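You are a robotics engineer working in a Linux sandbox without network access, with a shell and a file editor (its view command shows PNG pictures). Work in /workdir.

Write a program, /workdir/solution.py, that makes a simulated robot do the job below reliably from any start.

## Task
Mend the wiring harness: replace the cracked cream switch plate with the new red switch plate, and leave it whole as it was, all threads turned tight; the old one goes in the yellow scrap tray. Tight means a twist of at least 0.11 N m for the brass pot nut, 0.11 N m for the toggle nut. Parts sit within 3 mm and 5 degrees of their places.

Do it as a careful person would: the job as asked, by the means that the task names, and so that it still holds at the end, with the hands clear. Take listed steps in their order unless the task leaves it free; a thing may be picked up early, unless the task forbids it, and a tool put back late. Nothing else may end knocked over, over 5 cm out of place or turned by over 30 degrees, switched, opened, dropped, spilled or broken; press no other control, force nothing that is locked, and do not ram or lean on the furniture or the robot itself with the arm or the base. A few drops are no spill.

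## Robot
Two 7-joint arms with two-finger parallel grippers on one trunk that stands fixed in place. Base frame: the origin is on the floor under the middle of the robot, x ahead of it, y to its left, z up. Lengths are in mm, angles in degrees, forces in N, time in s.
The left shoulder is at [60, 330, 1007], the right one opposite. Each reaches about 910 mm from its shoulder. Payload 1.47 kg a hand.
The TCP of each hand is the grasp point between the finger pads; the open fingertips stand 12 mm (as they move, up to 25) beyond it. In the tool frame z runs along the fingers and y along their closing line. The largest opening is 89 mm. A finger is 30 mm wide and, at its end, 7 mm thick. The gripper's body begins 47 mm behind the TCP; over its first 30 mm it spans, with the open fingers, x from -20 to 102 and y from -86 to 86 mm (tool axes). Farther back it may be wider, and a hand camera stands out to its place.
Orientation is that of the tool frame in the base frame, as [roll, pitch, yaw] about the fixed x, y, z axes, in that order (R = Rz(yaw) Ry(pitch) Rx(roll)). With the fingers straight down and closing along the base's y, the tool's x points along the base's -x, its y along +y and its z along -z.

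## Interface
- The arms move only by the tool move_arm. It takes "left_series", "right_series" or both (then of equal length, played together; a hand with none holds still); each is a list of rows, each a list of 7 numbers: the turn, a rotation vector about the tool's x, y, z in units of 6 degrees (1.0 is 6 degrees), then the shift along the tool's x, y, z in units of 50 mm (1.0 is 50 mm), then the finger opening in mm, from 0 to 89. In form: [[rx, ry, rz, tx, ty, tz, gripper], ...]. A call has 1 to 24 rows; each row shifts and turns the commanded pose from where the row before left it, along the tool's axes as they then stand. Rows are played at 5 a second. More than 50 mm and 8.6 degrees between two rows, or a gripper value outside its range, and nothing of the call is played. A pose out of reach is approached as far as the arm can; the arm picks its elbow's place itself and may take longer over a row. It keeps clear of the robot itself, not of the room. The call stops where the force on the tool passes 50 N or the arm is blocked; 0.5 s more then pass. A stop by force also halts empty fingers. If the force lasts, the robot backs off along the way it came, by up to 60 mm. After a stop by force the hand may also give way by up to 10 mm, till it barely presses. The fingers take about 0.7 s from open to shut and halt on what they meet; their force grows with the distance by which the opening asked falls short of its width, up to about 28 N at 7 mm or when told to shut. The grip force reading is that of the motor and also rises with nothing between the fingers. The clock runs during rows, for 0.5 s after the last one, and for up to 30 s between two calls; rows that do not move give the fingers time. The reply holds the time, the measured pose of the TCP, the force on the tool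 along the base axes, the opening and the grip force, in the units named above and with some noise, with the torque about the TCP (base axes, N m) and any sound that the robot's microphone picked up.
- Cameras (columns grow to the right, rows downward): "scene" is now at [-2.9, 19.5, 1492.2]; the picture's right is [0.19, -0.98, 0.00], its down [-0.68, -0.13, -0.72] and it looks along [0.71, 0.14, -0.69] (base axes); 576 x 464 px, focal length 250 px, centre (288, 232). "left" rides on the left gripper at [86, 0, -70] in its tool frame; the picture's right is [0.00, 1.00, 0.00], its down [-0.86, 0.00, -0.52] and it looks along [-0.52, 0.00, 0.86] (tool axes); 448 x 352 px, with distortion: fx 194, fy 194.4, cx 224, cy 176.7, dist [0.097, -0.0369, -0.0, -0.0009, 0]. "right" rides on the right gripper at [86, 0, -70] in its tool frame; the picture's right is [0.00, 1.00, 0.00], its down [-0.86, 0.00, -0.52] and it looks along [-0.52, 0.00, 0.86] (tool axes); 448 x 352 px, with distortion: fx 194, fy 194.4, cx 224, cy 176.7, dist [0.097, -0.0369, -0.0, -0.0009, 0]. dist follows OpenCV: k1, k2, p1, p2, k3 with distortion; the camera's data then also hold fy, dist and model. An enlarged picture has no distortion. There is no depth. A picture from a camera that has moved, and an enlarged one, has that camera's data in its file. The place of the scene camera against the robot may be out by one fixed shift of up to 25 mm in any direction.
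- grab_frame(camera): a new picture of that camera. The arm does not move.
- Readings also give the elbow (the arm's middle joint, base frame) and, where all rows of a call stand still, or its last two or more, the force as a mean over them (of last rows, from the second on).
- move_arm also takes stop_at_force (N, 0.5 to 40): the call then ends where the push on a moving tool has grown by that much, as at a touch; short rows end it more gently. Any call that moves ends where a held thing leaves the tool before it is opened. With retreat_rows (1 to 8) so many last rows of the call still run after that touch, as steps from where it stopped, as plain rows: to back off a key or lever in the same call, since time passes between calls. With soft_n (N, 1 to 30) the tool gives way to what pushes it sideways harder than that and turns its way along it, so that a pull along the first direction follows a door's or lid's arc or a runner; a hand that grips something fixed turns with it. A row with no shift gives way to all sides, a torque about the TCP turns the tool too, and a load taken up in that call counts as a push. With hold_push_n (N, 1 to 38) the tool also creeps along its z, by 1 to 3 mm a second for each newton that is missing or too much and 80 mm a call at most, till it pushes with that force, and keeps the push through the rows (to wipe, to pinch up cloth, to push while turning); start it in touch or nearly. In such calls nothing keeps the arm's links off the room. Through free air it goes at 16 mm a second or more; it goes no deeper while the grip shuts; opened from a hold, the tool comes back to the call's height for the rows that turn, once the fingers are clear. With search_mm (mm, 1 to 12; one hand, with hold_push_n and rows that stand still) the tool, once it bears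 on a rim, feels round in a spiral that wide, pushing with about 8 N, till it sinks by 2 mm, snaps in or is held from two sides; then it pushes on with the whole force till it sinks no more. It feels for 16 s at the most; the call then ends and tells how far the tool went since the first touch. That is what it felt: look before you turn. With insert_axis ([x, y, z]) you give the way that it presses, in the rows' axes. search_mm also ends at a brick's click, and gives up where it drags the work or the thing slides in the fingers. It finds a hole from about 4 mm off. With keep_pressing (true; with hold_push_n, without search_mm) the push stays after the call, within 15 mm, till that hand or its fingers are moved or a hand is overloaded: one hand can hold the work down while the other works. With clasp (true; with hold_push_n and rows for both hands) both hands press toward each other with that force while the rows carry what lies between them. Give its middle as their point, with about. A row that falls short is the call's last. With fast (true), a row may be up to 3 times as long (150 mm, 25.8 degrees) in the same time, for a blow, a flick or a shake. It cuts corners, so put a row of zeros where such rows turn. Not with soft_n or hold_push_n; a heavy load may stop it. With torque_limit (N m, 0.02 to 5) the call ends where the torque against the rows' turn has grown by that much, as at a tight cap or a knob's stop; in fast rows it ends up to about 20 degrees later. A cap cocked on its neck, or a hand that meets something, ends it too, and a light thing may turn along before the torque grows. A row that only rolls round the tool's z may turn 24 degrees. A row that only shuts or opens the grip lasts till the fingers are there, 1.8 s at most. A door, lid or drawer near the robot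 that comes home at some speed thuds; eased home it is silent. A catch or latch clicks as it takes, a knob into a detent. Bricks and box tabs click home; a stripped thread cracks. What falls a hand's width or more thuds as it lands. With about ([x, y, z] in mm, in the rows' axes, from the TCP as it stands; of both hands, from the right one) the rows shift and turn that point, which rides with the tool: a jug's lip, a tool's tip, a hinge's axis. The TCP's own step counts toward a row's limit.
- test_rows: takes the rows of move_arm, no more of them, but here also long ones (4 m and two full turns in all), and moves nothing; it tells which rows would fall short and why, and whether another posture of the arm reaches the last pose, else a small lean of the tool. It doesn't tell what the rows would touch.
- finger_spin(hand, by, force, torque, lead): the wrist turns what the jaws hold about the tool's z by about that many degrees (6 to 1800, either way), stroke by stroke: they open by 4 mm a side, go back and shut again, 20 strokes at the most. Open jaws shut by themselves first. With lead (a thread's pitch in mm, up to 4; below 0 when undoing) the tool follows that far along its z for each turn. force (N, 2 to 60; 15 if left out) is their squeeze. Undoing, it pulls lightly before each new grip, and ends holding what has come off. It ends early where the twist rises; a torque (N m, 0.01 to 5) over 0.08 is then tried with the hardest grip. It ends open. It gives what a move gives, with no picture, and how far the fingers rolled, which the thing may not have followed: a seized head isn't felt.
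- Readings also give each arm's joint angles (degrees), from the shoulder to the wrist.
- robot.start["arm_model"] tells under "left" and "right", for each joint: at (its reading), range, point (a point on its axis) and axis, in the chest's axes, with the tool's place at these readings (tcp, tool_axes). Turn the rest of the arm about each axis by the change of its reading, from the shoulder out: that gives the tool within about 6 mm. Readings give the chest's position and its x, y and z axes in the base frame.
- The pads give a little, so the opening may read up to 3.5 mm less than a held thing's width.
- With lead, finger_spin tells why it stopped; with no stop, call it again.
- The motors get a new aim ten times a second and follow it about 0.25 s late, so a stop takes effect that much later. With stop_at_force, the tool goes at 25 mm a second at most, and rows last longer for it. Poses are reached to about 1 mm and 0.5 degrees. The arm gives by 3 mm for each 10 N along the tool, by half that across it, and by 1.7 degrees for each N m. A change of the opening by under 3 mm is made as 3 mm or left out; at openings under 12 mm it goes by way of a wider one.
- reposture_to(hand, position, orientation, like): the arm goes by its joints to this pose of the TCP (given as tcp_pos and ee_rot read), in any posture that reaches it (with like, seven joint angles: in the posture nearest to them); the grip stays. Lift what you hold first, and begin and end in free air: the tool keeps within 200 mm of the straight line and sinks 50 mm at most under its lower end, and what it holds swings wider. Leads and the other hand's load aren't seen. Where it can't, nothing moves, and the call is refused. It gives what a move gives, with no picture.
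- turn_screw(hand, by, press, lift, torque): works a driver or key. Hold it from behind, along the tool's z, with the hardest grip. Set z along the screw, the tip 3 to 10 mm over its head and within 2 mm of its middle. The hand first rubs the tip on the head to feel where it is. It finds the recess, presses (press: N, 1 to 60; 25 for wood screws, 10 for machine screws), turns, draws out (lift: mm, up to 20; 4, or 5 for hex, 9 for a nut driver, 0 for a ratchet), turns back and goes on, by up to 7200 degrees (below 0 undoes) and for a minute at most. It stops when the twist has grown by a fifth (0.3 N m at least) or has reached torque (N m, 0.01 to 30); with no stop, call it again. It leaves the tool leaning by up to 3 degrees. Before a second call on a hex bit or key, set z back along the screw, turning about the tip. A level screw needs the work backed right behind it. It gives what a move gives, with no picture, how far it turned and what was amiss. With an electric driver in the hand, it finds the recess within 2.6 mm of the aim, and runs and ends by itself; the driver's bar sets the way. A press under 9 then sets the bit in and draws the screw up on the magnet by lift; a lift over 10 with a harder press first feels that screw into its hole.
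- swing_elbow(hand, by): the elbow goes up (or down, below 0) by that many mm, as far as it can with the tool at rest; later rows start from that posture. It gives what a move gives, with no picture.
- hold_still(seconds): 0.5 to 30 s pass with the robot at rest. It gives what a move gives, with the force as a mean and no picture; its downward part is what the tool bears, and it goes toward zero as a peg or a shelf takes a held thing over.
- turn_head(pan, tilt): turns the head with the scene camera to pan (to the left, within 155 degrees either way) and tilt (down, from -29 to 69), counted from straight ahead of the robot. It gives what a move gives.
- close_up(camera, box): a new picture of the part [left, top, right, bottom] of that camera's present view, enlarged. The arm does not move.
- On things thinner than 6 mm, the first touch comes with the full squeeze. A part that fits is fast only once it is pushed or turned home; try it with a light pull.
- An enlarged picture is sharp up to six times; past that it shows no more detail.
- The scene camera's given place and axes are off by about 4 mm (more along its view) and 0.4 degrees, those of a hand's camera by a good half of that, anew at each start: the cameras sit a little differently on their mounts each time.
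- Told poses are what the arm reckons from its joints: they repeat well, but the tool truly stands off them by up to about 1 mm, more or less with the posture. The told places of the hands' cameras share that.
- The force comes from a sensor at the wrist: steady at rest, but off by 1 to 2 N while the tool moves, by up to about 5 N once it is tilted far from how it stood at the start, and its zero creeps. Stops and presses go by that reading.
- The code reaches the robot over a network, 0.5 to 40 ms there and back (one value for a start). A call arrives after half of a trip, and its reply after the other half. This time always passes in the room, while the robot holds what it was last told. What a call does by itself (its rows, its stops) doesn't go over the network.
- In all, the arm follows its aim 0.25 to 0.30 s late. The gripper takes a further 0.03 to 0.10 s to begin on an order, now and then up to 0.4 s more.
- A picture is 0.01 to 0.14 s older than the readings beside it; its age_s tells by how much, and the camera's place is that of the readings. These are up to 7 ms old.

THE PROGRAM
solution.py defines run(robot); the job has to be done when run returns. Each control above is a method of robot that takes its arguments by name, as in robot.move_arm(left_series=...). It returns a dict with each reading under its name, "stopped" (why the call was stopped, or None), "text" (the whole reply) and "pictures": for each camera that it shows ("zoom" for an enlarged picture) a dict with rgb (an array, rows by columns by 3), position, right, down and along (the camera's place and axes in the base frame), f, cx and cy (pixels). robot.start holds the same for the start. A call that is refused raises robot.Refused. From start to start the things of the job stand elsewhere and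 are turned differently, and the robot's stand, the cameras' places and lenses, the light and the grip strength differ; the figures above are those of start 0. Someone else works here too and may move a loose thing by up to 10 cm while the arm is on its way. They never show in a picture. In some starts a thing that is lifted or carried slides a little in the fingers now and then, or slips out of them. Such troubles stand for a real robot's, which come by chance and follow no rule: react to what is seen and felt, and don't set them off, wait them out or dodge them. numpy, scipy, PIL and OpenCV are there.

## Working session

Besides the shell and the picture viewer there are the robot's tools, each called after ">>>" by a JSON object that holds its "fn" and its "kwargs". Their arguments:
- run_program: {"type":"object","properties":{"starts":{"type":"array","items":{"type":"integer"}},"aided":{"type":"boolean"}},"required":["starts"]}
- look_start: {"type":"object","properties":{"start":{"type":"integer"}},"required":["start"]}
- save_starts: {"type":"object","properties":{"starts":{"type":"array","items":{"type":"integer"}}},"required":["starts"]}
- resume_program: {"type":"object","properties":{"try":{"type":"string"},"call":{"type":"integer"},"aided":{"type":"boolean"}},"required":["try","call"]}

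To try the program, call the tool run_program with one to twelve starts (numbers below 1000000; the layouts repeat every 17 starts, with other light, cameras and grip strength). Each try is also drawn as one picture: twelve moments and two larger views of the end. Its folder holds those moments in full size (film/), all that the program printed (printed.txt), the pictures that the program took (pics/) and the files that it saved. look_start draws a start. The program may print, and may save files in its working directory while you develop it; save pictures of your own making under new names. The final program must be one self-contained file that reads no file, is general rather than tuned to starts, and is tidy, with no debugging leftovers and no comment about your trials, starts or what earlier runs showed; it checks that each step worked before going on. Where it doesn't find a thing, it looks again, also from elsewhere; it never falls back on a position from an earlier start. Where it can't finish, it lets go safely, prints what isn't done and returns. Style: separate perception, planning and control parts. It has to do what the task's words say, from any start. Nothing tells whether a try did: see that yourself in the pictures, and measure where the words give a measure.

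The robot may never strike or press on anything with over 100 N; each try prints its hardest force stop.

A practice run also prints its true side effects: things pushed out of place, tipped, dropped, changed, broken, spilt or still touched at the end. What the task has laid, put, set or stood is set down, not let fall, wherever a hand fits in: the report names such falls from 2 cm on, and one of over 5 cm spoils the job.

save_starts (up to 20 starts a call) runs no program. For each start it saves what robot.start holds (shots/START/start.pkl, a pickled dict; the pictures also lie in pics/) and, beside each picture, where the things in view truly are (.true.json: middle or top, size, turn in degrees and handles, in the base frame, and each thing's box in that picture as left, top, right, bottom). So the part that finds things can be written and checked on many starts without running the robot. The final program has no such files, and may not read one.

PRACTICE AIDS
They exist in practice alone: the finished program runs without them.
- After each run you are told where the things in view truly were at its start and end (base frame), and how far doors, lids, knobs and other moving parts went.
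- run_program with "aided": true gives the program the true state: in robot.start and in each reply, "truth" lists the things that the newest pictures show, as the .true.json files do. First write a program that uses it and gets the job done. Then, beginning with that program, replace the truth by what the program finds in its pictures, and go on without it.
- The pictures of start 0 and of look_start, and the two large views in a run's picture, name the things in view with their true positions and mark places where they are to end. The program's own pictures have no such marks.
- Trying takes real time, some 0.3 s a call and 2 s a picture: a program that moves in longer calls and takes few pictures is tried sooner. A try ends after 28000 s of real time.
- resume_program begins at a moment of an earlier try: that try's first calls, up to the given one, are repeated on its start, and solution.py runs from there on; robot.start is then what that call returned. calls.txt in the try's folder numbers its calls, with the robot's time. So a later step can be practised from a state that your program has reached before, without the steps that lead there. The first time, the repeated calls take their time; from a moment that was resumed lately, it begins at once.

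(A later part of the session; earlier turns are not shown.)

```bash
cd /workdir; cat src/42_job.py
```

```text
# ======================================================================================================
# Planning: the steps of the job
# ======================================================================================================

class Worker:
    """Moves the hand in use about the bench, looks at things with it, and keeps the layout up to date."""

    HEAD_VIEWS = ((0, 45, [144, 90, 504, 380]), (8, 40, [130, 100, 530, 422]), (-8, 50, [40, 20, 540, 423]))

    def __init__(self, robot):
        self.robot, self.layout = robot, Layout()
        self.hands = {side: Hand(robot, side) for side in SHOULDERS}
        self.hand = None
        self.load = None                    # the thing in the fingers
        self.grip = self.first_grip = None  # its pose in the tool frame: as last seen, and as it was taken
        self.lean = 0.0                     # of the tool, for setting it down
        self.felt_height = None             # of the fitted plate
        self.scene_error = np.zeros(3)

    # --- moving ---

    def stand_by(self, hand):
        """Takes a hand out of the other's way and out of the head's view."""
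        if hand.aim[2] < 1090.0:
            self.clear_height(hand)
            hand.travel(within_reach(hand.side, at(hand.aim, 1100.0), hand.aim_axes))
        hand.travel([280.0, SHOULDERS[hand.side][1] * 1.03, 1200.0], downward(HEADING[hand.side]))

    def use(self, side):
        if self.hand is not self.hands[side]:
            if self.hand:
                self.stand_by(self.hand)
            self.hand = self.hands[side]
        if not self.hand.camera.calibrated:
            self.calibrate()

    def clear_height(self, hand):
        if hand.aim[2] < self.layout.hover - 1.0:
            hand.rise(min(hand.aim[2] + 30.0, self.layout.hover), step=10.0)
            hand.travel(within_reach(hand.side, at(hand.aim, self.layout.hover), hand.aim_axes, 3.0))

    def go(self, position, axes, opening=None, exact=False):
        """Goes up to a safe height, across, and carefully down to a pose."""
        hand = self.hand
        if np.linalg.norm((position - hand.aim)[:2]) > 25.0 or np.linalg.norm(turn_vector(axes.T @ hand.aim_axes)) > 15:
            self.clear_height(hand)
            above = at(position, max(position[2], self.layout.hover))
            hand.travel(within_reach(hand.side, above, axes, 3.0), axes, opening)
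        other_opening = lambda: opening is not None and abs(opening - hand.aim_opening) > 1.0
        if position[2] < min(hand.aim[2], self.layout.hover) - 3.0:
            if other_opening():
                hand.set_fingers(opening)
            if hand.move(position, axes, step=5.0, stop_at_force=5.0):
                raise Fault("something is in the way")
        if exact or other_opening() or hand.misses(position, axes, 1.5, 1.0):
            hand.travel(position, axes, opening, exact=exact)

    def go_near(self, position, axes, opening=None):
        self.go(within_reach(self.hand.side, position, axes, 5.0), axes, opening)

    def tool_for(self, pose):
        """The tool's pose that brings the load to a pose."""
        return pose.carrying(self.grip.inverse())

    def let_go(self, extra=9.0):
        """Opens the fingers where the load is."""
        load, self.load = self.load, None
        load.pose = self.hand.pose.carrying(self.grip)
        self.hand.set_fingers(load.width + extra)

    # --- looking ---

    def look(self, points, at_load=False):
        """A picture from the hand in use. On request it also measures how the load lies in the fingers."""
        hand, load = self.hand, self.load
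        if at_load:
            points = np.vstack([points, surroundings(load.shape, hand.pose.carrying(self.grip), 6.0)])
        view = hand.camera.look(hand.pose, hand.opening, points)
        if at_load:
            match = held_pose(view, load.shape, self.first_grip, isinstance(load, Part))
            if match.quality < 0.5:
                raise Fault(f"the {load.name} is not seen in the fingers")
            self.grip = match.pose
        if load:
            view.hide(load.shape.placed(view.tool.carrying(self.grip)))
        return view

    def survey(self):
        """Maps the bench with the head's camera, from other angles too if a thing is not found."""
        layout = self.layout
        for hand in self.hands.values():
            self.stand_by(hand)
        for pan, tilt, window in self.HEAD_VIEWS:
            self.robot.turn_head(pan=pan, tilt=tilt)
            bench = BenchMap(View(self.robot.close_up(camera="scene", box=window)["pictures"]["zoom"]))
            found = {"holder": bench.holder(layout.holder_outline),
                     "tray": bench.tray(),
                     "new plate": bench.new_plate()}
            if all(found.values()):
                break
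        return bench, {name: Pose(pose.pos - self.scene_error, pose.axes) for name, pose in found.items() if pose}

    def find_again(self, name, height):
        """Where the head's camera sees a thing that is no longer where it was."""
        found = self.survey()[1]
        if name not in found:
            raise Fault(f"the {name} is not to be seen")
        return Pose(at(found[name].pos, self.layout.bench + height), found[name].axes)

    def get_bearings(self):
        """Finds everything roughly with the head, then the holder exactly with a hand."""
        layout = self.layout
        bench, found = self.survey()
        if len(found) < 3:
            raise Fault("the holder, the tray and the new plate are not all to be seen")
        layout.holder = found["holder"]
        self.use(layout.side_for(layout.holder.pos))
        self.scene_error = found["holder"].pos - layout.holder.pos
        layout.tray = Pose(at(found["tray"].pos - self.scene_error, layout.bench), found["tray"].axes)
        plate = Pose(at(found["new plate"].pos - self.scene_error, layout.bench + REST_HEIGHT), found["new plate"].axes)
        behind = -np.sign(plate.local(layout.holder.pos)[1])
        layout.new_plate.pose, layout.rest = plate, plate.nudged([0, REST_OFFSET * behind, -REST_HEIGHT, 0, 0, 0])
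        board = bench.peg_board()
        if board:
            self.find_peg_board(Pose(at(board.pos - self.scene_error, layout.bench + BOARD_HEIGHT), board.axes))
        seen_height = layout.bench + self.scene_error[2]
        layout.spots = bench.view.at_height(bench.points.reshape(-1, 3), seen_height) - self.scene_error
        known = (layout.things() + TRAY.placed(layout.tray)).placed(Pose(self.scene_error))
        layout.room, layout.covered = bench.floor_plan(found["holder"], known)

    def find_peg_board(self, rough):
        """Its pegs are in the way of the fingers, and look like parts."""
        layout = self.layout
        self.go_near(at(rough.pos, layout.hover + 25.0), downward(HEADING[self.hand.side]), WIDE_OPEN)
        match = find_oblong(self.look(surroundings(BOARD, rough, 12.0)), BOARD, PEGS, [rough], 12.0, [3, 3, 0, 0, 0, 2])
        layout.board = match.pose if match.quality > 0.5 else None

    def view_holder(self, axes, reach):
        layout = self.layout
        self.go_near(layout.holder.pos + 86.0 * UP, axes, None if self.load else WIDE_OPEN)
        view = self.look(surroundings(BASE + PLATE, layout.holder, reach))
        poses = [layout.holder.turned(yaw) for yaw in ((0,) if reach < 15 else (0, -4, 4))]
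        leeway = [3, 3, 0 if self.hand.camera.calibrated else 6, 0, 0, 2]
        return view, find_oblong(view, layout.holder_outline, layout.posts_shape(), poses, reach, leeway)

    def find_holder(self):
        layout = self.layout
        for reach, afresh in ((12.0, False), (48.0, False), (48.0, True)):
            if afresh:
                layout.holder = self.find_again("holder", PLATE_HEIGHT)
            view, match = self.view_holder(layout.along_holder(self.hand.side), reach)
            if match.quality > 0.7:
                layout.holder = match.pose
                return view
        raise Fault("the holder is not to be seen")

    def calibrate(self):
        """Measures how the camera sits on the hand: sideways by a half turn over the holder, in height by a touch."""
        layout, hand = self.layout, self.hand
        self.find_holder()
        sightings = [self.view_holder(layout.along_holder(hand.side) @ yawed(roll), 14.0) for roll in (180.0, 0.0)]
        if min(match.quality for _, match in sightings) < 0.7:
            raise Fault("the holder is not seen well")
        layout.holder = hand.camera.calibrate([(view, match.pose) for view, match in sightings],
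                                              layout.holder_outline + layout.posts_shape())
        if self.felt_height is None:
            top = layout.seat(layout.knobs[1]) + KNOB.height * UP
            self.go(top + (tip_length(0.0) + 14.0) * UP, hand.aim_axes, 0.0)
            if not hand.descend(hand.aim[2] - 26.0, slow=26.0):
                raise Fault("the knob is not where it was seen")
            self.felt_height = hand.tip[2] - KNOB.seat - KNOB.height
            hand.rise(hand.aim[2] + 9.0)
        hand.camera.correct_height(layout.holder.pos[2], self.felt_height)
        layout.holder = Pose(at(layout.holder.pos, self.felt_height), layout.holder.axes)

    def sight_post(self, post, opening=None):
        """Looks at a post from close by, with the load if there is one, and corrects the holder's place."""
        layout = self.layout
        for again in (False, True):
            if again:
                self.find_holder()
            axes, mark = layout.along_holder(self.hand.side), layout.mark_of(post)
            self.go_near(at(layout.holder.place(post.frame.pos) - 10.0 * axes[:, 0], layout.hover), axes, opening)
            view = self.look(surroundings(mark, layout.holder, 9.0), at_load=bool(self.load))
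            match = search(view, mark, [layout.holder], 4.0, 0.6, [1, 1, 0, 0, 0, 0])
            if match.quality > 0.55:
                layout.holder = match.pose
                return
        raise Fault("the post is not to be seen")

    def sight_holder_past_plate(self):
        """Corrects the holder's place from beside it, keeping the plate in the fingers level."""
        layout, shape = self.layout, BASE + self.layout.posts_shape()
        for reach, height, afresh in ((5.0, 10.0, False), (48.0, 50.0, False), (48.0, 50.0, True)):
            if afresh:
                layout.holder = self.find_again("holder", PLATE_HEIGHT)
            tool, across = self.tool_for(layout.holder), layout.holder.axes[:, 1]
            aside = across * np.sign(across @ (SHOULDERS[self.hand.side] - tool.pos))
            self.go_near(at(tool.pos + 42.0 * aside - 55.0 * tool.axes[:, 2], layout.hover + height), tool.axes)
            view = self.look(surroundings(BASE + PLATE, layout.holder, reach), at_load=True)
            poses = [layout.holder.turned(yaw) for yaw in ((0,) if reach < 15 else (0, -4, 4))]
            match = search(view, shape, poses, reach, 1.0 if reach < 15 else 2.0, [1, 1, 0, 0, 0, 0.5])
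            if match.quality > 0.5:
                layout.holder = match.pose
                return
        raise Fault("the holder is not seen beside the new plate")

    def sight_stems(self):
        """The holder's pose by the two nearest stems, which stand through the plate in the fingers."""
        layout, hand = self.layout, self.hand
        eye = layout.holder.local(hand.pose.place(hand.camera.mount.pos))
        stems = sum((post.stem.placed(post.frame) for post in POSTS if post.x * eye[0] >= 0), Shape())
        view = hand.camera.look(hand.pose, hand.opening, surroundings(stems, layout.holder, 8.0))
        match = search(view, stems, [layout.holder], 2.0, 0.4, [0.7, 0.7, 0, 0, 0, 0.3])
        return match.pose if match.quality > 0.45 else layout.holder

    def sight_part(self, part):
        """Looks from close above whether a loose part lies upright where it is thought to, and corrects its place."""
        layout, position = self.layout, part.pose.pos
        self.use(layout.side_for(position, layout.seat(part)))
        near_holder = np.all(np.abs(layout.holder.local(position)[:2]) < [135.0, 90.0])
        axes = downward(heading_of(layout.way_round(self.hand.side, part).axes))
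        self.go_near(at(position, layout.hover if near_holder else position[2] + 60.0), axes, part.opening)
        view = self.look(surroundings(part.shape, part.pose, 14.0))
        match = search(view, part.kind.face, [Pose(position)], 12.0, 1.0, [2, 2, 2, 0, 0, 0])
        seen = match.quality > 0.68 and layout.may_lie_at(part, match.pose.pos)
        if seen:
            part.pose = match.pose
        return seen

    def sweep_for(self, part):
        """Looks in wider and wider rings round a part's last place. Yields the lines of sight to its look-alikes."""
        layout, kind = self.layout, part.kind
        tiles = sorted(itertools.product((0, -150, 150), (0, -130, 130, -260, 260)), key=np.linalg.norm)
        for tile, turned in [(tiles[0], turned) for turned in (0, 90, -90)] + [(tile, 0) for tile in tiles[1:]]:
            middle = at(part.pose.pos[:2] + tile, layout.bench + kind.height / 2)
            self.use(layout.side_for(middle))
            axes = downward(HEADING[self.hand.side] + turned)
            self.go_near(at(middle - 55.0 * axes[:, 0], layout.hover + 25.0), axes, WIDE_OPEN)
            view = self.look(surroundings(part.shape, Pose(middle), 85.0))
            view.hide(layout.pegs, margin=1.5)
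            poses = [pose for height in (3.0, 36.0) for pose in kind.poses_about(middle + height * UP)]
            lines = [layout.places_in_line(view, kind.middle(match.pose))
                     for match in look_alikes(view, part.shape, poses, 90.0, 2.0) if match.quality > 0.38]
            yield from [line for line in lines if not layout.meets_other_part(part, line)][:3]

    def examine(self, part, line):
        """Looks from two sides at something that lies on a line of sight, and matches a part to it."""
        layout, views, middle = self.layout, [], line.mean(axis=0)
        self.use(layout.side_for(middle, layout.seat(part)))
        for heading in layout.view_headings(self.hand.side, middle):
            self.go_near(at(middle, layout.hover), downward(heading), WIDE_OPEN)
            views.append(self.look(np.vstack([surroundings(part.shape, Pose(end), 12.0) for end in line[[0, -1]]])))
            views[-1].hide(layout.pegs, margin=1.5)
        return locate_part(views, part.kind, line, part.pose.axes[:, 2])

    def find_part(self, part):
        """Finds a loose part where it was put, or else at any tilt round there. A fair match waits for a better one."""
        if not part.tumbled and part.upright and self.sight_part(part):
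            return
        matches = []
        for count, line in enumerate(self.sweep_for(part)):
            match = self.examine(part, line)
            foot = part.kind.foot(match.pose)
            if self.layout.may_lie_at(part, foot):
< truncated lines 268-298 >
...t.bench + height)
                                                          for height in np.arange(1.0, 74.0, 3.0)])
            if match and match.quality > 0.55:
                plate.pose, plate.tumbled = match.pose, match.pose.tilt > 8.0
                return True
        return False

    def find_plate(self, plate):
        """Finds a plate where it was last seen, or at any tilt round there, or else with the head."""
        if plate.fitted:
            self.find_holder()
            plate.pose = self.layout.holder
        elif not (not plate.tumbled and self.sight_plate(plate, 14.0, 4) or self.search_plate(plate)):
            if plate is self.layout.new_plate:
                plate.pose = self.find_again("new plate", REST_HEIGHT)
            if not self.sight_plate(plate, 30.0, 8):
                raise Fault(f"the {plate.name} is not to be found")

    def find_tray(self, axes):
        layout = self.layout
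        for reach, afresh in ((20.0, False), (20.0, True)):
            if afresh:
                layout.tray = self.find_again("tray", 0.0)
            self.go_near(at(layout.tray.pos, layout.hover + 15.0), axes)
            view = self.look(surroundings(TRAY, layout.tray, reach), at_load=bool(self.load))
            match = search(view, TRAY, [layout.tray.turned(yaw) for yaw in (0, -3, 3)], reach, 2.0, [3, 3, 0, 0, 0, 2])
            if match.quality > 0.55:
                layout.tray = match.pose
                return view
        raise Fault("the tray is not to be seen")


class Job(Worker):
    """The steps of the job. Each can be begun again from wherever a fault has left things."""

    TRIES = 10

    def __init__(self, robot):
        super().__init__(robot)
        self.faults = 0     # in the step at hand

    def steps(self):
        layout = self.layout
        steps = [("find the things", self.get_bearings, ())]
        steps += [(f"take off a {part.name}", self.take_off, (part,)) for part in layout.parts]
        steps += [("lay the old plate in the tray", self.scrap_old_plate, ())]
        steps += [("fit the new plate", self.fit_new_plate, ())]
        steps += [(f"put back a {part.name}", self.put_back, (part,))
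                  for part in layout.washers + layout.nuts + layout.knobs]
        return steps

    def run(self):
        steps = self.steps()
        while steps and self.attempt(*steps[0]):
            steps.pop(0)
        self.attempt("withdraw", self.withdraw, ())
        print("Not done: " + "; ".join(name for name, _, _ in steps) if steps else "Done.")

    def attempt(self, name, step, arguments):
        self.faults = 0
        while self.faults < self.TRIES:
            try:
                if self.faults:
                    self.regroup()
                step(*arguments)
                return True
            except Exception as fault:      # a refused picture or a failed computation is met like any fault
                print(f"{name}: {fault}")
                self.faults += 1
        return False

    def regroup(self):
        """After a fault: frees the fingers unless they still carry something, and goes up."""
        hand, load = self.hand, self.load
        if load and hand.set_fingers(0.0) < load.width / 2:
            load.pose, load.tumbled = hand.pose.carrying(self.grip), True
            self.load = None
        if hand:
            if not self.load:
                hand.set_fingers(hand.opening + 8.0)
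            self.clear_height(hand)

    def withdraw(self):
        if self.hand:
            self.regroup()
            if self.load:
                try:
                    self.set_aside()
                except Fault:
                    self.hand.descend(self.layout.bench)
                    self.let_go()
            self.stand_by(self.hand)

    # --- small parts ---

    def carry(self, load, grip):
        load.fitted, load.blocked = False, []
        self.load, self.grip, self.first_grip = load, grip, grip
        self.lean = max(round(lean_of(self.hand.aim_axes)), 0.0)

    def take_hold(self, part, pose):
        """Notes that the fingers have a part, which they have centred between them, and lifts it clear."""
        tool = self.hand.pose
        axes = pose.axes if pose.tilt > 10.0 else yawed(heading_of(tool.axes))
        middle = tool.place(tool.local(part.kind.middle(pose)) * [1, 0, 1])
        self.carry(part, Pose(middle - part.kind.height / 2 * axes[:, 2], axes).seen_from(tool))
        self.hand.lift(min(self.hand.aim[2] + 30.0, self.layout.hover), force=8.0)

    def pick(self, part, pose, tool):
        """Takes a part by its sides, with the fingertips just over what it lies on or leans against.

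        After each failure a shallower grip is risked: if it does not hold, it shakes the part into another place.
        """
        hand, shortfall = self.hand, 0.8 + 0.7 * len(part.blocked)
        part.blocked.append(tool)
        self.go(at(tool.pos, min(hand.aim[2], tool.pos[2] + 37.0)), tool.axes, part.opening, exact=True)
        if hand.descend(tool.pos[2] - 3.5):
            if (part.kind.middle(pose) - hand.tip) @ hand.axes[:, 2] > shortfall:
                raise Fault(f"the fingers do not get down round the {part.name}")
            if hand.pos[2] - tool.pos[2] < 2.8:
                pose = pose.raised(hand.pos[2] - tool.pos[2])
            hand.rise(hand.aim[2] + 0.9)
        hand.grip(part.width)
        self.take_hold(part, pose)

    def pick_loose(self, part):
        """Takes a loose part upright. One that lies tilted or far off is first set down anew."""
        for _ in range(6):
            self.find_part(part)
            tool = self.layout.way_round(self.hand.side, part)
            self.pick(part, part.pose, tool)
            lean = round(lean_of(tool.axes))
            if part.upright and not lean and abs(self.grip.pos[0]) < 9.0:
                return
            if lean == TIP_OVER_FROM:
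                self.lean = TIP_OVER_TO
            self.set_aside()
        raise Fault(f"the {part.name} does not come to lie upright")

    def grip_knob(self, knob):
        hand, seat = self.hand, self.layout.seat(knob)
        hand.travel(at(seat, hand.aim[2]), exact=True)
        if hand.rise(seat[2] + 2.0 + tip_length(knob.width), step=4.0, stop_at_force=4.0):
            raise Fault("the fingers do not get down round the knob")
        hand.grip(knob.width)

    def pull_knob(self, knob):
        self.grip_knob(knob)
        self.hand.rise(self.hand.aim[2] + 6.0, step=3.0)
        self.take_hold(knob, Pose(self.layout.seat(knob) + 6.0 * UP))

    def take_off(self, part):
        layout = self.layout
        if part.fitted:
            self.use(layout.side_for(layout.seat(part)))
            self.sight_post(part.post, part.opening)
            if part.kind is KNOB:
                self.pull_knob(part)
            elif part.kind is WASHER:
                seat = Pose(layout.seat(part))
                self.pick(part, seat, Pose(seat.pos + tip_length(part.opening) * UP, self.hand.aim_axes))
            else:
                NutDriver(self.hand, part.kind, layout.seat(part), -1).undo()
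                self.take_hold(part, Pose(layout.thread_start(part)))
        elif self.load is not part:
            self.pick_loose(part)
        self.set_aside()
        if not self.sight_part(part):
            raise Fault(f"the {part.name} does not lie where it was put")

    def set_aside(self):
        """Sets the load down on a free spot of the bench."""
        layout, hand, load = self.layout, self.hand, self.load
        spot = layout.free_spot(hand.side, load)
        axes = layout.way_down(hand.side, load, spot, self.lean)
        corners = self.grip.place(load.shape.corners) @ axes.T
        fingertips = box((-15.0, 15.0), (0.0,), (tip_length(load.width),)) @ axes.T
        level = spot[2] - np.vstack([corners, fingertips])[:, 2].min()
        self.go(at(spot - corners.mean(axis=0), level + 25.0), axes)
        if not hand.descend(level - 9.0, slow=15.0) or hand.pos[2] > level + max(7.0, np.ptp(corners[:, 2]) - 2.0):
            layout.rule_out(spot, 15.0)
            raise Fault("the bench is not bare there")
        hand.rise(hand.aim[2] + 0.4)
        self.let_go()
        load.tumbled = load.pose.tilt > 40.0
        load.pose = Pose(at(spot, layout.bench), load.pose.axes if load.tumbled else yawed(load.pose.yaw))
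        hand.rise(hand.aim[2] + 30.0, step=10.0)

    def lower_onto_post(self, target, entry, slack):
        """Lowers the load past the stems to where it enters, and on to its target. On a rim it feels for the way."""
        hand, tool = self.hand, self.tool_for(target)
        hand.travel(at(tool.pos, hand.aim[2]), tool.axes, exact=True)
        if not hand.descend(tool.pos[2] + entry + 3.0, slow=0.0):
            if isinstance(self.load, Plate):
                tool = self.tool_for(self.sight_stems())
            hand.home_in(tool, self.grip.pos)
            hand.descend(tool.pos[2] - 4.0, slow=30.0)
        for width in (2.0, 3.0, 4.0):
            if hand.pos[2] > tool.pos[2] + slack:
                hand.feel_into_place(width)
        if hand.pos[2] > tool.pos[2] + slack:
            raise Fault(f"the {self.load.name} does not go down its post")

    def put_onto_post(self, part):
        layout, post = self.layout, part.post
        if self.load is not part:
            self.pick_loose(part)
        if layout.margin(self.hand.side, layout.seat(part)) < 3.0 or self.faults == 3:
            self.set_aside()
            self.pick_loose(part)
        self.sight_post(post)
        if part.kind.pitch:
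            target, entry, slack = layout.thread_start(part), 0.0, 3.0
        else:
            target, entry, slack = layout.seat(part), (post.top if part.kind is KNOB else post.thread_top), 4.5
            entry -= part.kind.seat
        self.lower_onto_post(Pose(target, yawed(heading_of(self.hand.aim_axes))), entry, slack)
        self.let_go()
        part.fitted = True

    def put_back(self, part):
        layout = self.layout
        if not part.fitted:
            self.put_onto_post(part)
        else:
            self.use(layout.side_for(layout.seat(part)))
            self.sight_post(part.post, part.opening)
        if part.kind is KNOB:
            self.press_knob(part)
        elif part.kind.pitch:
            driver = NutDriver(self.hand, part.kind, layout.seat(part), 1)
            driver.start()
            print(f"{part.name}: tight with {driver.run_down():.2f} N m")
        self.clear_height(self.hand)

    def press_knob(self, knob):
        """Presses a knob home with the shut fingertips."""
        hand, top = self.hand, self.layout.seat(knob) + KNOB.height * UP
        self.clear_height(hand)
        self.go(at(top, self.layout.hover + 3.0), self.layout.along_holder(hand.side), exact=True)
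        hand.set_fingers(0.0)
        level = top[2] + tip_length(0.0)
        if not hand.descend(level - 4.0, slow=14.0):
            knob.fitted = False
            raise Fault("the knob is not on its shaft")
        hand.sounds = ""
        for force in (20.0, 25.0, 30.0):
            hand.rise(level - force, step=0.1 + force / 24, stop_at_force=force)
            hand.set_pose(at(top, level + 4.0), hand.aim_axes)
            if "snap" in hand.sounds:
                return
        hand.rise(level + 8.0)
        hand.set_fingers(knob.opening)
        self.grip_knob(knob)
        if not hand.resists_pull():
            raise Fault("the knob does not snap home")
        hand.set_fingers(knob.opening)

    # --- plates ---

    def pick_plate(self, plate, targets):
        """Takes a plate by its long edges, in a way that also reaches one of the target poses."""
        layout = self.layout
        side, grip = choose_plate_grip(plate.pose, targets, layout.hover, self.hand.side)
        self.use(side)
        hand, tool = self.hand, plate_tool(plate.pose, grip)
        self.go(tool.pos + 25.0 * UP, tool.axes, PLATE_WIDTH + 10.0)
        view = self.look(surroundings(PLATE, plate.pose, 6.0))
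        shape, level = PLATE + (layout.posts_shape() if plate.fitted else HOLES), layout.lying_level(plate.pose)
        match = search(view, shape, [plate.pose, level], 6.0, 1.0, [2, 2, 1, 0.2, 0.3, 1])
        if match.quality < 0.55:
            raise Fault(f"the {plate.name} is no longer where it was")
        plate.pose = steadied(view, shape, match, level).pose
        tool = plate_tool(plate.pose, grip)
        hand.travel(at(tool.pos, hand.aim[2]), tool.axes, exact=True)
        if hand.descend(tool.pos[2], slow=9.0):
            if hand.pos[2] > tool.pos[2] + 8.5:
                raise Fault(f"the fingers do not get down round the {plate.name}")
            hand.rise(hand.aim[2] + 0.4)
        hand.grip(PLATE_WIDTH)
        grip = plate.pose.seen_from(hand.pose)
        hand.lift(hand.aim[2] + 12.0, force=8.0)
        self.carry(plate, grip)
        hand.lift(layout.hover + 10.0, force=8.0)

    def scrap_old_plate(self):
        """One that has slipped into the tray is laid down anew, unless the fingers cannot get at it there."""
        layout, plate = self.layout, self.layout.old_plate
        places = lambda: [layout.tray.raised(TRAY_FLOOR + PLATE_THICKNESS).turned(end) for end in (0, 180)]
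        if self.load is not plate:
            self.find_plate(plate)
            if self.faults > 1 and layout.in_tray(plate):
                return
            self.pick_plate(plate, places())
        hand = self.hand
        best_tool = lambda: max(map(self.tool_for, places()), key=lambda tool: ease_of(hand.side, tool, layout.hover))
        self.find_tray(best_tool().axes)
        tool = best_tool()
        self.go(tool.pos + 40.0 * UP, tool.axes)
        if not hand.descend(tool.pos[2] - 9.0, slow=20.0) or hand.pos[2] > tool.pos[2] + 16.0:
            raise Fault("the old plate does not get down into the tray")
        hand.rise(hand.aim[2] + 0.4)
        self.let_go(8.0)
        plate.pose = Pose(at(plate.pose.pos, layout.bench + TRAY_FLOOR + PLATE_THICKNESS), plate.pose.axes)
        self.clear_height(hand)
        self.find_plate(plate)
        if not layout.in_tray(plate):
            raise Fault("the old plate does not lie in the tray")

    def fit_new_plate(self):
        layout, plate = self.layout, self.layout.new_plate
        if self.load is not plate:
            self.find_plate(plate)
            self.pick_plate(plate, [layout.holder])
        self.sight_holder_past_plate()
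        self.lower_onto_post(layout.holder, entry=MIDDLE_POT.thread_top + PLATE_THICKNESS, slack=4.0)
        self.let_go(8.0)
        self.clear_height(self.hand)
        self.find_plate(plate)
        corners = layout.holder.local(plate.pose.place(PLATE.corners))
        if np.any(np.abs(corners).max(axis=0) > np.abs(PLATE.corners).max(axis=0) + 2.5):
            raise Fault("the new plate does not lie flat on the holder")
        plate.fitted = True


def run(robot):
    Job(robot).run()
```

```bash
cd /workdir; cat src/40_plan.py; sed -n 264,302p src/42_job.py
```

```text
# ======================================================================================================
# Planning: where things are, and which arm takes them how
# ======================================================================================================

HOVER = 63.0        # of the TCP over the fitted plate: the fingertips then pass over the knobs
HEADING = {"right": -90.0, "left": 90.0}
FAR_LEAN = 25.0                             # of the tool, for a part beyond its upright reach
TIP_OVER_FROM, TIP_OVER_TO = -20.0, 45.0    # its lean in taking a toppled part and in setting it down


@dataclass(eq=False)
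class Part:
    """A small part of the harness."""
    kind: Kind
    post: Post
    fitted: bool = True
    pose: Pose = None       # where it was last seen while it is off its post
    tumbled: bool = False   # it has fallen since, and may lie at any tilt
    blocked: list = field(default_factory=list)     # the tool's poses in which it could not be taken there

    @property
    def name(self):
        return self.kind.name

    @property
    def shape(self):
        return self.kind.shape

    @property
    def width(self):
        return self.kind.width

    @property
    def opening(self):
        """Of the fingers that go for it. On the holder they have to come down within the narrow plate."""
        return self.width + (6.0 if self.fitted and self.kind is WASHER else 10.0)

    @property
    def foot(self):
        return self.kind.foot(self.pose)

    @property
    def upright(self):
        return self.pose.tilt < 10.0

    @property
    def toppled(self):
        """It would not fall upright if it were set down as it is."""
        return self.pose.tilt > (65.0 if self.kind.two_faced else 35.0)


@dataclass(eq=False)
class Plate:
    name: str
    fitted: bool
    pose: Pose = None
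    tumbled: bool = False
    blocked: list = field(default_factory=list)
    shape = PLATE + HOLES
    width = PLATE_WIDTH


class Layout:
    """What is known of the things on the bench."""

    def __init__(self):
        pots = (END_POT, MIDDLE_POT)
        self.knobs = [Part(KNOB, post) for post in pots]
        self.nuts = [Part(POT_NUT, post) for post in pots] + [Part(TOGGLE_NUT, TOGGLE)]
        self.washers = [Part(WASHER, post) for post in pots]
        self.parts = self.knobs + self.nuts + self.washers
        self.old_plate, self.new_plate = Plate("old plate", True), Plate("new plate", False)
        self.holder = self.tray = self.rest = self.board = None
        self.spots = self.room = None       # points of the bench, and how far it is bare round each
        self.covered = None                 # which of them lie under an unknown thing

    @property
    def bench(self):
        return self.holder.pos[2] - PLATE_HEIGHT if self.holder else BENCH_HEIGHT

    @property
    def hover(self):
        return self.bench + PLATE_HEIGHT + HOVER

    @property
    def holder_outline(self):
        return BASE + PLATE if self.old_plate.fitted or self.new_plate.fitted else BASE

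    @property
    def pegs(self):
        return PEGS.placed(self.board) if self.board else Shape()

    def kinds_on(self, post):
        return [part.kind for part in self.parts if part.post is post and part.fitted]

    def posts_shape(self):
        return sum((post.shape(self.kinds_on(post)) for post in POSTS), Shape())

    def things(self, but=None):
        """The shape of all known things as they stand."""
        shape = (self.holder_outline + HARNESS + self.posts_shape()).placed(self.holder)
        shape += TRAY_WALLS.placed(self.tray) + REST.placed(self.rest)
        if self.board:
            shape += (BOARD + PEGS).placed(self.board)
        for thing in self.parts + [self.old_plate, self.new_plate]:
            if thing is not but and not thing.fitted:
                shape += thing.shape.placed(thing.pose)
        return shape

    def mark_of(self, post):
        """What shows where a post's axis is, however far its nut is turned down."""
        kinds = self.kinds_on(post)
        if KNOB not in kinds and any(kind.pitch for kind in kinds):
            return ((WASHER.body if WASHER in kinds else Shape()) + post.stem).placed(post.frame)
        return post.shape(kinds)

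    def seat(self, part):
        return self.holder.place([part.post.x, 0.0, part.kind.seat])

    def thread_start(self, nut):
        return self.holder.place([nut.post.x, 0.0, nut.post.thread_top])

    def lying_level(self, plate_pose):
        """A plate's pose if it lies flat on whatever is at about its height."""
        tops = self.bench + np.array([PLATE_THICKNESS, TRAY_FLOOR + PLATE_THICKNESS, REST_HEIGHT, PLATE_HEIGHT])
        return Pose(at(plate_pose.pos, tops[np.abs(tops - plate_pose.pos[2]).argmin()]), yawed(plate_pose.yaw))

    def in_tray(self, plate):
        return np.all(np.abs(self.tray.local(plate.pose.place(PLATE.corners))) < [104.0, 42.0, 16.0])

    def along_holder(self, side):
        """The tool's axes for work on the holder: the camera looks along it, toward the arm's own side."""
        return downward(HEADING[side] + wrap(self.holder.yaw - HEADING[side], 180.0))

    def margin(self, side, position):
        return reach_margin(side, at(position, self.hover), downward(0.0))

    def side_for(self, *positions):
        """The arm that reaches the first position and, if it can be, the next; the right one by choice."""
        return max(("right", "left"), key=lambda side: [min(self.margin(side, p), 5.0) for p in positions])

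    def distances(self, position):
        return np.linalg.norm((self.spots - position)[:, :2], axis=1)

    def rule_out(self, position, radius):
        self.room = np.minimum(self.room, np.maximum(self.distances(position) - radius, 0.0))

    def loose_parts(self, but):
        return [part for part in self.parts if part is not but and not part.fitted]

    def may_lie_at(self, part, position):
        """Tells whether what looks like a part at a position is neither inside the bench nor another part."""
        for other in self.parts:
            place = self.seat(other) if other.fitted else other.foot
            apart = np.linalg.norm((position - place)[:2])
            if other is not part and apart < 11.0 and position[2] < place[2] + other.kind.height - 2.0:
                return False
        return position[2] > self.bench - 6.0

    def meets_other_part(self, part, line):
        """Tells whether a line of sight runs through the middle of another part."""
        poses = [(other.kind, Pose(self.seat(other)) if other.fitted else other.pose) for other in self.parts
                 if other is not part]
        return any(np.linalg.norm(line - kind.middle(pose), axis=1).min() < 6.0 for kind, pose in poses)

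    def places_in_line(self, view, point):
        """Where the middle of a loose part can be if it shows at a point: low, or else on the holder."""
        places = np.array([view.at_height(point, self.bench + height) for height in np.arange(1.0, 68.0, 2.0)])
        over_holder = np.all(np.abs(self.holder.local(places)[:, :2]) < [90.0, 28.0], axis=1)
        return places[over_holder | (places[:, 2] < self.bench + 28.0)]

    def free_spot(self, side, thing):
        """A roomy spot of bare bench within reach, near the holder and clear of the loose parts."""
        merit = 20 * np.minimum(self.room, 35) + 6 * np.minimum(self.room, 80)
        merit -= self.distances(self.holder.pos) + 0.3 * self.distances(SHOULDERS[side])
        later_side = self.side_for(self.seat(thing)) if thing in self.parts else side
        radius = np.linalg.norm(thing.shape.corners[:, :2], axis=1).max()
        usable = (self.room > radius + 2.0) & ((self.spots - self.tray.pos) @ (self.tray.pos - self.holder.pos) < 0)
        for other in self.loose_parts(but=thing):
            usable &= self.distances(other.pose.pos) > radius + 40.0
        spots = (at(spot, self.bench) for spot in self.spots[usable][np.argsort(-merit[usable])]
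                 if min(self.margin(side, spot), self.margin(later_side, spot)) > 15.0)
        best, most_room = None, -np.inf
        for spot in itertools.islice(spots, 0, 600, 4):
            room = self.room_round(thing, spot, self.tools_round(side, thing, spot, 0.0)).max(initial=-20.0)
            if room > most_room:
                best, most_room = spot, room
            if room > 4.5:
                break
        if best is None:
            raise Fault(f"there is no room for the {thing.name}")
        return best

    def room_round(self, part, foot, tools):
        """How much room the closing fingers and the camera have in each pose, among what rises above a foot."""
        unknown = self.spots[self.covered] * [1, 1, 0] + (self.bench + 5) * UP
        points = np.vstack([self.things(but=part).roofs(), unknown])
        away, rise = np.linalg.norm((points - foot)[:, :2], axis=1), points[:, 2] - foot[2]
        points = points[(rise > 2.0) & (away < np.minimum(50.0 + rise, 120.0))]
        local = np.array([tool.local(points) for tool in tools]).reshape(len(tools), len(points), 3)
        gripper = gripper_shape(part.width + 10.0) + gripper_shape(part.width) + CAMERA_HOUSING
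        return gripper.gaps(local).min(axis=1, initial=6.0)

    def tools_round(self, side, part, foot, lean, offset=0.0, axis=UP):
        """The poses with the fingertips down round a part that the arm reaches, at headings all round."""
        tilt = math.degrees(math.acos(np.clip(axis[2], -1.0, 1.0)))
        first = bearing(axis) if 10.0 < tilt < 170.0 else self.holder.yaw
        depth = 0.6 * part.kind.middle_height(tilt) if isinstance(part, Part) else 0.0
        headings = first + np.arange(0.0, 360.0, 15.0)
        tools = [tool_round(foot, part.width + 10.0, heading, lean, offset, depth) for heading in headings]
        return [tool for tool in tools if ease_of(side, tool, tool.pos[2] + 25.0) > 0.0]

    @staticmethod
    def best_tool(side, part, tools, room, merits):
        """The best of these poses: roomy, plain, and unlike any that has failed."""
        if not tools:
            raise Fault(f"the {side} hand does not reach the place of the {part.name}")
        merits = np.where(room > 1.5, room / 2 + merits, 3 * room - 6.0 + np.minimum(merits, 0.0))
        for k, tool in enumerate(tools):
            merits[k] -= abs(wrap(heading_of(tool.axes) - HEADING[side])) / 90
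            merits[k] -= 4 * sum(likeness(tool, other) for other in part.blocked)
        return tools[merits.argmax()]

    def way_down(self, side, thing, spot, lean):
        """The tool's axes for setting a thing down."""
        tools = self.tools_round(side, thing, spot, lean)
        return self.best_tool(side, thing, tools, self.room_round(thing, spot, tools), 0.0).axes

    def way_round(self, side, part):
        """The tool's pose for taking a loose part by its sides; a toppled one, by choice, ready to be tipped up."""
        axis, tools, merits = part.pose.axes[:, 2], [], []
        grips = [(0.0, offset, -abs(offset) / 4) for offset in (0.0, -6.0, 6.0, -12.0, 12.0)]
        for lean, offset, merit in grips + [(FAR_LEAN, 0.0, -7.0), (TIP_OVER_FROM, 0.0, 6.0)]:
            for tool in self.tools_round(side, part, part.foot, lean, offset, axis):
                tips_up = part.toppled and (part.pose.tilt > 170.0 or tool.axes[:, 0] @ at(axis, 0.0) > 0.0)
                askew = abs(axis @ tool.axes[:, 1])
                if lean >= 0 or tips_up and askew < 0.2:
                    tools.append(tool)
                    merits.append(merit - 25.0 * askew * (1.15 - askew))
        on_low_edge = np.minimum(self.room_round(part, part.kind.middle(part.pose) - 1.2 * UP, tools), 1.0)
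        room = np.maximum(self.room_round(part, part.foot, tools), on_low_edge)
        return self.best_tool(side, part, tools, room, merits)

    def view_headings(self, side, position):
        """Two headings at which a hand's camera sees a position with the holder behind it."""
        along = np.clip(self.holder.local(position)[0], -70.0, 70.0)
        inward = bearing(self.holder.place([along, 0.0, 0.0]) - position)
        headings = inward + np.array([-40.0, 40.0, -110.0, 110.0])
        return [heading for heading in headings if abs(wrist_roll(side, position, heading)) < 150.0][:2]


def tool_round(foot, opening, heading, lean, offset, depth):
    """The tool's pose with the fingertips down at a foot. Leaning ones cross its axis at a depth above the foot."""
    axes = downward(heading, lean)
    tip = foot + offset * axes[:, 0]
    if lean:
        tip = tip + depth * UP + (math.copysign(15.0, lean) - depth / axes[2, 0]) * axes[:, 0]
    return Pose(tip - tip_length(opening) * axes[:, 2], axes)


def likeness(tool, other):
    """How much two poses of the tool cover the same ground, from zero to one."""
    turned = wrap(heading_of(tool.axes) - heading_of(other.axes), 180.0)
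    return math.exp(-(turned / 45.0) ** 2 - (np.linalg.norm((tool.pos - other.pos)[:2]) / 14.0) ** 2)


def plate_grip(end, lean, depth=6.0):
    """A plate's pose in the tool frame when the pads take the middles of its long edges."""
    axes, tip = downward(end, lean), -(depth + PLATE_THICKNESS / 2) * UP
    if lean:
        slope = math.tan(math.radians(lean))
        ahead = (min(depth / slope, 30.0 * math.cos(math.radians(lean))) - depth * slope) / 2
        tip = tip + ahead * yawed(end)[:, 0] + 15.0 * axes[:, 0]
    return Pose(tip - tip_length(PLATE_WIDTH) * axes[:, 2], axes).inverse()


def plate_tool(pose, grip):
    """The tool's pose for taking a plate. Of one that leans on something, it goes for the lower edge and leans less."""
    roll = math.degrees(math.asin(pose.axes[2, 1]))
    less = roll - np.clip(roll, -10.0, 10.0)
    frame = pose.nudged([0.0, 0.0, 0.0, -less, 0.0, 0.0]).raised(-PLATE_WIDTH / 2 * abs(math.sin(math.radians(less))))
    return frame.carrying(grip.inverse())


def ease_of(side, tool, hover):
    """How easily an arm takes a tool pose and the one above it: below zero it cannot."""
    margin = min(reach_margin(side, at(tool.pos, z), tool.axes) for z in (tool.pos[2], hover + 12.0))
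    return min(margin - 6.0, 150.0 - abs(wrist_roll(side, tool.pos, heading_of(tool.axes))))


def choose_plate_grip(source, targets, hover, side_in_use):
    """The arm and the grip that reach a plate and one of its targets, with as little lean as will do."""
    options = []
    for side, end, lean in itertools.product(SHOULDERS, (0.0, 180.0), (0.0, 15.0, 30.0, 45.0)):
        grip = plate_grip(end, lean)
        ease = lambda pose: ease_of(side, plate_tool(pose, grip), hover)
        worst = min(ease(source), max(map(ease, targets)))
        options.append((10 * min(worst, 8.0) - lean + 20.0 * (side == side_in_use), side, grip))
    return max(options, key=lambda option: option[0])[1:]
        for count, line in enumerate(self.sweep_for(part)):
            match = self.examine(part, line)
            foot = part.kind.foot(match.pose)
            if self.layout.may_lie_at(part, foot):
                failures = sum(np.linalg.norm((tool.pos - foot)[:2]) < 18.0 for tool in part.blocked)
                matches = ranked(matches + [Match(match.pose, match.quality - 0.015 * failures)])
            if matches and matches[0].quality > max(0.43, 0.58 - 0.04 * count):
                part.pose, part.tumbled = matches[0].pose, False
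                return
        raise Fault(f"the {part.name} is not to be found")

    def sight_plate(self, plate, reach, spread):
        """Looks whether a plate lies level near where it is thought to, and corrects its place."""
        side = self.hand.side
        axes = downward(HEADING[side] + wrap(plate.pose.yaw - HEADING[side], 180.0))
        self.go_near(at(plate.pose.pos, self.layout.hover + 10.0), axes, WIDE_OPEN)
        view = self.look(surroundings(PLATE, plate.pose, reach))
        poses = plate_poses(plate.pose.pos, plate.pose.yaw + np.arange(-spread, spread + 1, 4))
        match = find_oblong(view, PLATE, HOLES, poses, reach, [3, 3, 5, 0.5, 1, 2])
        if match.quality > 0.65:
            plate.pose = match.pose
        return match.quality > 0.65

    def search_plate(self, plate):
        """Looks widely round a plate's last place from two sides, which together tell how it lies."""
        layout, views = self.layout, []
        middle = at(plate.pose.pos, layout.bench)
        self.use(layout.side_for(middle))
        for turned in (-35.0, 35.0):
            axes = downward(HEADING[self.hand.side] + turned)
            self.go_near(at(middle - 30.0 * axes[:, 0], layout.hover + 60.0), axes, WIDE_OPEN)
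            views.append(self.look(surroundings(PLATE, Pose(middle, plate.pose.axes), 110.0)))
        for view in views:
            rough = spot_plate(view, middle, plate.pose.yaw, is_red=plate is layout.new_plate)
            match = rough and locate_plate(views, rough, [view.at_height(rough.pos, layout.bench + height)
                                                          for height in np.arange(1.0, 74.0, 3.0)])
            if match and match.quality > 0.55:
                plate.pose, plate.tumbled = match.pose, match.pose.tilt > 8.0
                return True
```

```bash
cd /workdir; cat src/22_things.py; cat dev/build.sh dev/ed.py dev/f2.sh; cat /tmp/fh.py; ls dev runs | head -150
```

```text
# ======================================================================================================
# Perception: the things of the job
# ======================================================================================================

BENCH_HEIGHT = 900.0        # the first guess; the hands measure it


@dataclass(eq=False)
class Kind:
    """A kind of small round part. Its frame lies in the middle of its underside."""
    name: str
    body: Shape
    face: Shape             # the sharp rims of its ends, which show better than its mirroring sides
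    width: float
    height: float
    seat: float             # of its underside over the plate
    pitch: float = 0.0      # of its thread
    two_faced: bool = True  # it is the same either way up

    @property
    def shape(self):
        return self.body + self.face

    def middle_height(self, tilt):
        """How high its middle is over what it rests on."""
        return (self.height * abs(math.cos(math.radians(tilt))) + self.width * math.sin(math.radians(tilt))) / 2

    def poses_about(self, middle):
        """A choice of all its poses with the middle at a point."""
        poses = []
        for tilt in (0, 30, 60, 90) if self.two_faced else (0, 45, 90, 135, 180):
            count = max(1, round(20 * math.sin(math.radians(tilt))))
            span = 180.0 if self.two_faced and tilt == 90 else 360.0
            for axes in (tipped(span * k / count, tilt) for k in range(count)):
                poses.append(Pose(middle - self.height / 2 * axes[:, 2], axes))
        return poses

    def middle(self, pose):
        return pose.place(self.height / 2 * UP)

    def foot(self, pose):
        """The point under its middle on what it rests on."""
        return self.middle(pose) - self.middle_height(pose.tilt) * UP

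    def end_for_end(self, pose):
        return pose.nudged([0.0, 0.0, self.body.corners[:, 2].max(), 0.0, 180.0, 0.0])


def ring(name, width, height, radii, sunk, seat, pitch=0.0):
    """A bevelled ring, from the radii of its bore, its top and its side."""
    bore, top, side = radii
    body = lathed((top, 0.0), (side, 0.5), (side, height - 0.5), (top, height))
    face = rim(circle(top, height)) + rim(circle(bore, height - sunk))
    return Kind(name, body, face + face.placed(Pose(height * UP, tipped(0.0, 180.0))), width, height, seat, pitch)


WASHER = ring("washer", 26.0, 4.0, (5.41, 12.42, 12.9), sunk=0.0, seat=0.0)
POT_NUT = ring("brass pot nut", 17.0, 5.0, (4.64, 8.04, 8.3), sunk=0.5, seat=4.0, pitch=0.8)
TOGGLE_NUT = ring("toggle nut", 20.2, 6.0, (5.89, 9.55, 9.8), sunk=0.5, seat=0.0, pitch=1.0)
KNOB = Kind("knob", lathed((9.3, 0.0), (9.3, 14.6), (8.0, 16.3)),
            rim(circle(8.0, 16.3)) + rim(circle(9.3, 0.0)[::-1]) + rim(circle(3.2, 0.0)[::-1]),
            19.0, 18.0, seat=11.0, two_faced=False)

# The holder's frame lies in the middle of the plate's top, with x toward the toggle switch.
PLATE_LENGTH, PLATE_WIDTH, PLATE_THICKNESS, PLATE_HEIGHT = 170.0, 38.0, 2.0, 44.0
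PLATE = slab(PLATE_LENGTH, PLATE_WIDTH, 19.0, -PLATE_THICKNESS, 0.0)
BASE = slab(200.0, 84.0, 5.0, -PLATE_HEIGHT, -36.0)     # up to its bevel
HARNESS = slab(197.0, 81.0, 3.0, -36.0, -34.0) + slab(150.0, 30.0, 1.0, -34.0, -PLATE_THICKNESS)
SHAFT = lathed((3.0, 9.0), (3.0, 20.9)) + lathed((3.0, 20.9), (2.3, 22.0)) + rim(circle(2.3, 22.0))
LEVER = lathed((2.6, 13.5), (4.0, 22.8), (2.5, 26.0))
TRAY_FLOOR, REST_HEIGHT = 4.0, 17.0
TRAY = slab(208.0, 84.0, 8.0, 0.0, 24.0) + rim(rounded_rectangle(202.0, 78.0, 6.0, 24.0))
TRAY_WALLS = Shape([(box(*sides, (0.0, 24.0)), True) for sign in (-1, 1) for sides in (
    ((-104, 104), (39 * sign, 42 * sign)), ((101 * sign, 104 * sign), (-42, 42)))])
REST = slab(190.0, 96.0, 4.0, 0.0, 7.0) + Shape([(box((x - 4, x + 4), (-48, 48), (7, 15)), True) for x in (-28, 28)])
REST_OFFSET = 26.0      # of its middle from that of the new plate, away from the holder
BOARD_HEIGHT, PEG_HEIGHT = 8.0, 12.0
BOARD = slab(204.0, 92.0, 4.0, -BOARD_HEIGHT, 0.0)
PEG_PLACES = ((-76.5, -24, 6.2), (-76.5, 24, 6.2), (-25.5, -24, 6.2), (-25.5, 24, 6.2), (25.5, 24, 7.2))
PEGS = sum((lathed((radius, 0.0), (radius, 6.0), (radius - 2.1, PEG_HEIGHT)).placed(Pose(at((x, y), 0.0)))
            for x, y, radius in PEG_PLACES), Shape())


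@dataclass(eq=False)
class Post:
    """A threaded bushing on the holder, with the shaft or lever that stands out of it."""
    x: float
    radius: float
    thread_top: float
    stem: Shape
    top: float

    @property
    def frame(self):
        return Pose(np.array([self.x, 0.0, 0.0]))

    def shape(self, kinds):
        """How the post looks with these kinds of parts on it, in the holder's frame."""
        shape, covered = Shape(), 0.0
        for kind in sorted(kinds, key=lambda kind: kind.seat):
            shape += kind.shape.placed(Pose(kind.seat * UP))
            covered = kind.seat + kind.height
        if covered < self.thread_top:
            shape += lathed((self.radius, covered), (self.radius, self.thread_top - 0.2))
        return (shape + self.stem if covered < self.top else shape).placed(self.frame)


END_POT, MIDDLE_POT = Post(-54.0, 4.75, 9.0, SHAFT, 22.0), Post(0.0, 4.75, 9.0, SHAFT, 22.0)
TOGGLE = Post(56.0, 5.85, 6.0, LEVER, 26.0)
POSTS = (END_POT, MIDDLE_POT, TOGGLE)
HOLES = sum((rim(circle(post.radius + 0.1, 0.0, post.x)) for post in POSTS), Shape())


def gripper_shape(opening):
    """The fingers with their links and the near face of the gripper's body, in the tool frame."""
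    tip, inner = tip_length(opening), opening / 2
    layers = [(box((-20, 50), (-86, 86), (-47, -48)), True)]
    for side in (np.array([1, 1, 1]), np.array([1, -1, 1])):
        end = box((-15.5, 15.5), (inner - 0.6, inner + 8), (tip + 0.5, tip - 25))
        link = np.vstack([box((-15.5, 15.5), (inner, inner + 22), (tip - 20,)), box((-20, 20), (inner, 70), (-47,))])
        layers += [(end * side, True), (link * side, True)]
    return Shape(layers)


CAMERA_HOUSING = Shape([(box((0, 102), (-35, 35), (-47, -77)), True)])
#!/bin/bash
# usage: dev/build.sh [extra...]   dev build with logging;  dev/build.sh final  = clean build
cd /workdir
if [ "$1" = final ]; then cat src/*.py > solution.py; else cat src/*.py dev/hook.py dev/hook2.py "$@" > solution.py; fi
python3 -m py_compile solution.py
def sub(f,a,b,cnt=1):
    f='/workdir/src/'+f.replace('src/','');s=open(f).read()
    assert s.count(a)>=1,(f,a[:60])
    open(f,'w').write(s.replace(a,b,cnt))
def between(f,a,b,new):
    f='/workdir/src/'+f.replace('src/','');s=open(f).read();i=s.index(a);j=s.index(b,i) if b else len(s)
    open(f,'w').write(s[:i]+new+s[j:])
#!/bin/bash
awk -v a=$2 -v b=$3 '/^[0-9]+ /{n=$1} n>=a&&n<=b' /workdir/runs/$1/log.txt | sed 's/j7 \S* //; s/stop_at_force/saf/; s/ t[0-9]* / /' | cut -c1-${4:-170}
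import glob,re,ast,os,math
tl=lambda o: math.sqrt(55**2-(o/2-9)**2)-30
for d in sorted(glob.glob('/workdir/runs/*')):
    if int(d.split('/')[-1][:3])<21 or not os.path.exists(d+'/log.txt'): continue
    L=open(d+'/log.txt').read().split('\n');step='';out=[];done=set()
    for i,ln in enumerate(L):
        if ln.startswith('STEP'): step=' '.join(ln.split()[2:]);k=i;first=True
        m=re.match(r'\d+ ([lr])\S* .*t\d+ (\[[^\]]*\]) (\[[^\]]*\]) .* op (\S+) (\S+)',ln)
        if m and 'touch' in L[i+1] and (step.startswith('find') or step.startswith('take off') and 'nut' in step) and first:
            first=False;z=ast.literal_eval(m[2])[2]-tl(float(m[4]))
            z-=29 if step.startswith('find') else 4 if 'pot' in step else 0
            out.append('%s:%s %.1f'%(m[1],'K' if step.startswith('find') else 'P' if 'pot' in step else 'T',z-944))
    if len(out)>1: print(d[-12:],int(d.split('start')[1])%17,' '.join(out))
dev:
base.py
build.sh
e1.py
e10.py
e11.py
e12.py
e13.py
e14.py
e15.py
e2.py
e3.py
e4.py
e5.py
e6.py
e7.py
e8.py
e9.py
ed.py
f.sh
f2.sh
fitp.py
flip.py
held.py
hook.py
hook2.py
im.py
inj.py
lay.py
lib.py
lint.py
loc.py
mock.py
mont.py
nom.py
offs.py
old_30_ctrl.py
pinj.py
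pm.py
reach.py
rec.py
s.sh
t1.py
tw.py
vm.py
wide.py

runs:
002_start1
003_start0
004_start0
005_start0
006_start0
007_start0
008_start1
008_start2
008_start3
008_start4
008_start5
008_start7
009_start0
010_start12
011_start10
011_start12
011_start16
011_start4
012_start10
012_start12
012_start16
012_start4
013_start12
014_start12
015_start12
016_start12
017_start12
018_start12
019_start12
020_start12
021_start1
021_start11
021_start13
021_start14
021_start15
021_start3
021_start6
021_start9
022_start13
022_start3
022_start6
022_start9
023_start12
023_start4
023_start6
023_start9
024_start12
024_start17
024_start18
024_start19
024_start20
024_start4
024_start6
024_start9
025_start17
025_start18
025_start19
025_start21
025_start22
025_start23
025_start24
025_start9
026_start0
026_start1
026_start2
026_start6
027_start0
027_start1
027_start2
027_start6
028_start25
028_start26
028_start27
028_start28
029_start26
029_start28
029_start29
029_start30
030_start29
031_start29
032_start29
033_start29
034_start29
035_start29
036_start29
037_start0
038_start1
038_start12
038_start4
038_start9
039_start4
040_start9
041_start31
041_start32
041_start33
041_start34
041_start35
041_start36
041_start37
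041_start43
042_start37
043_start37
```

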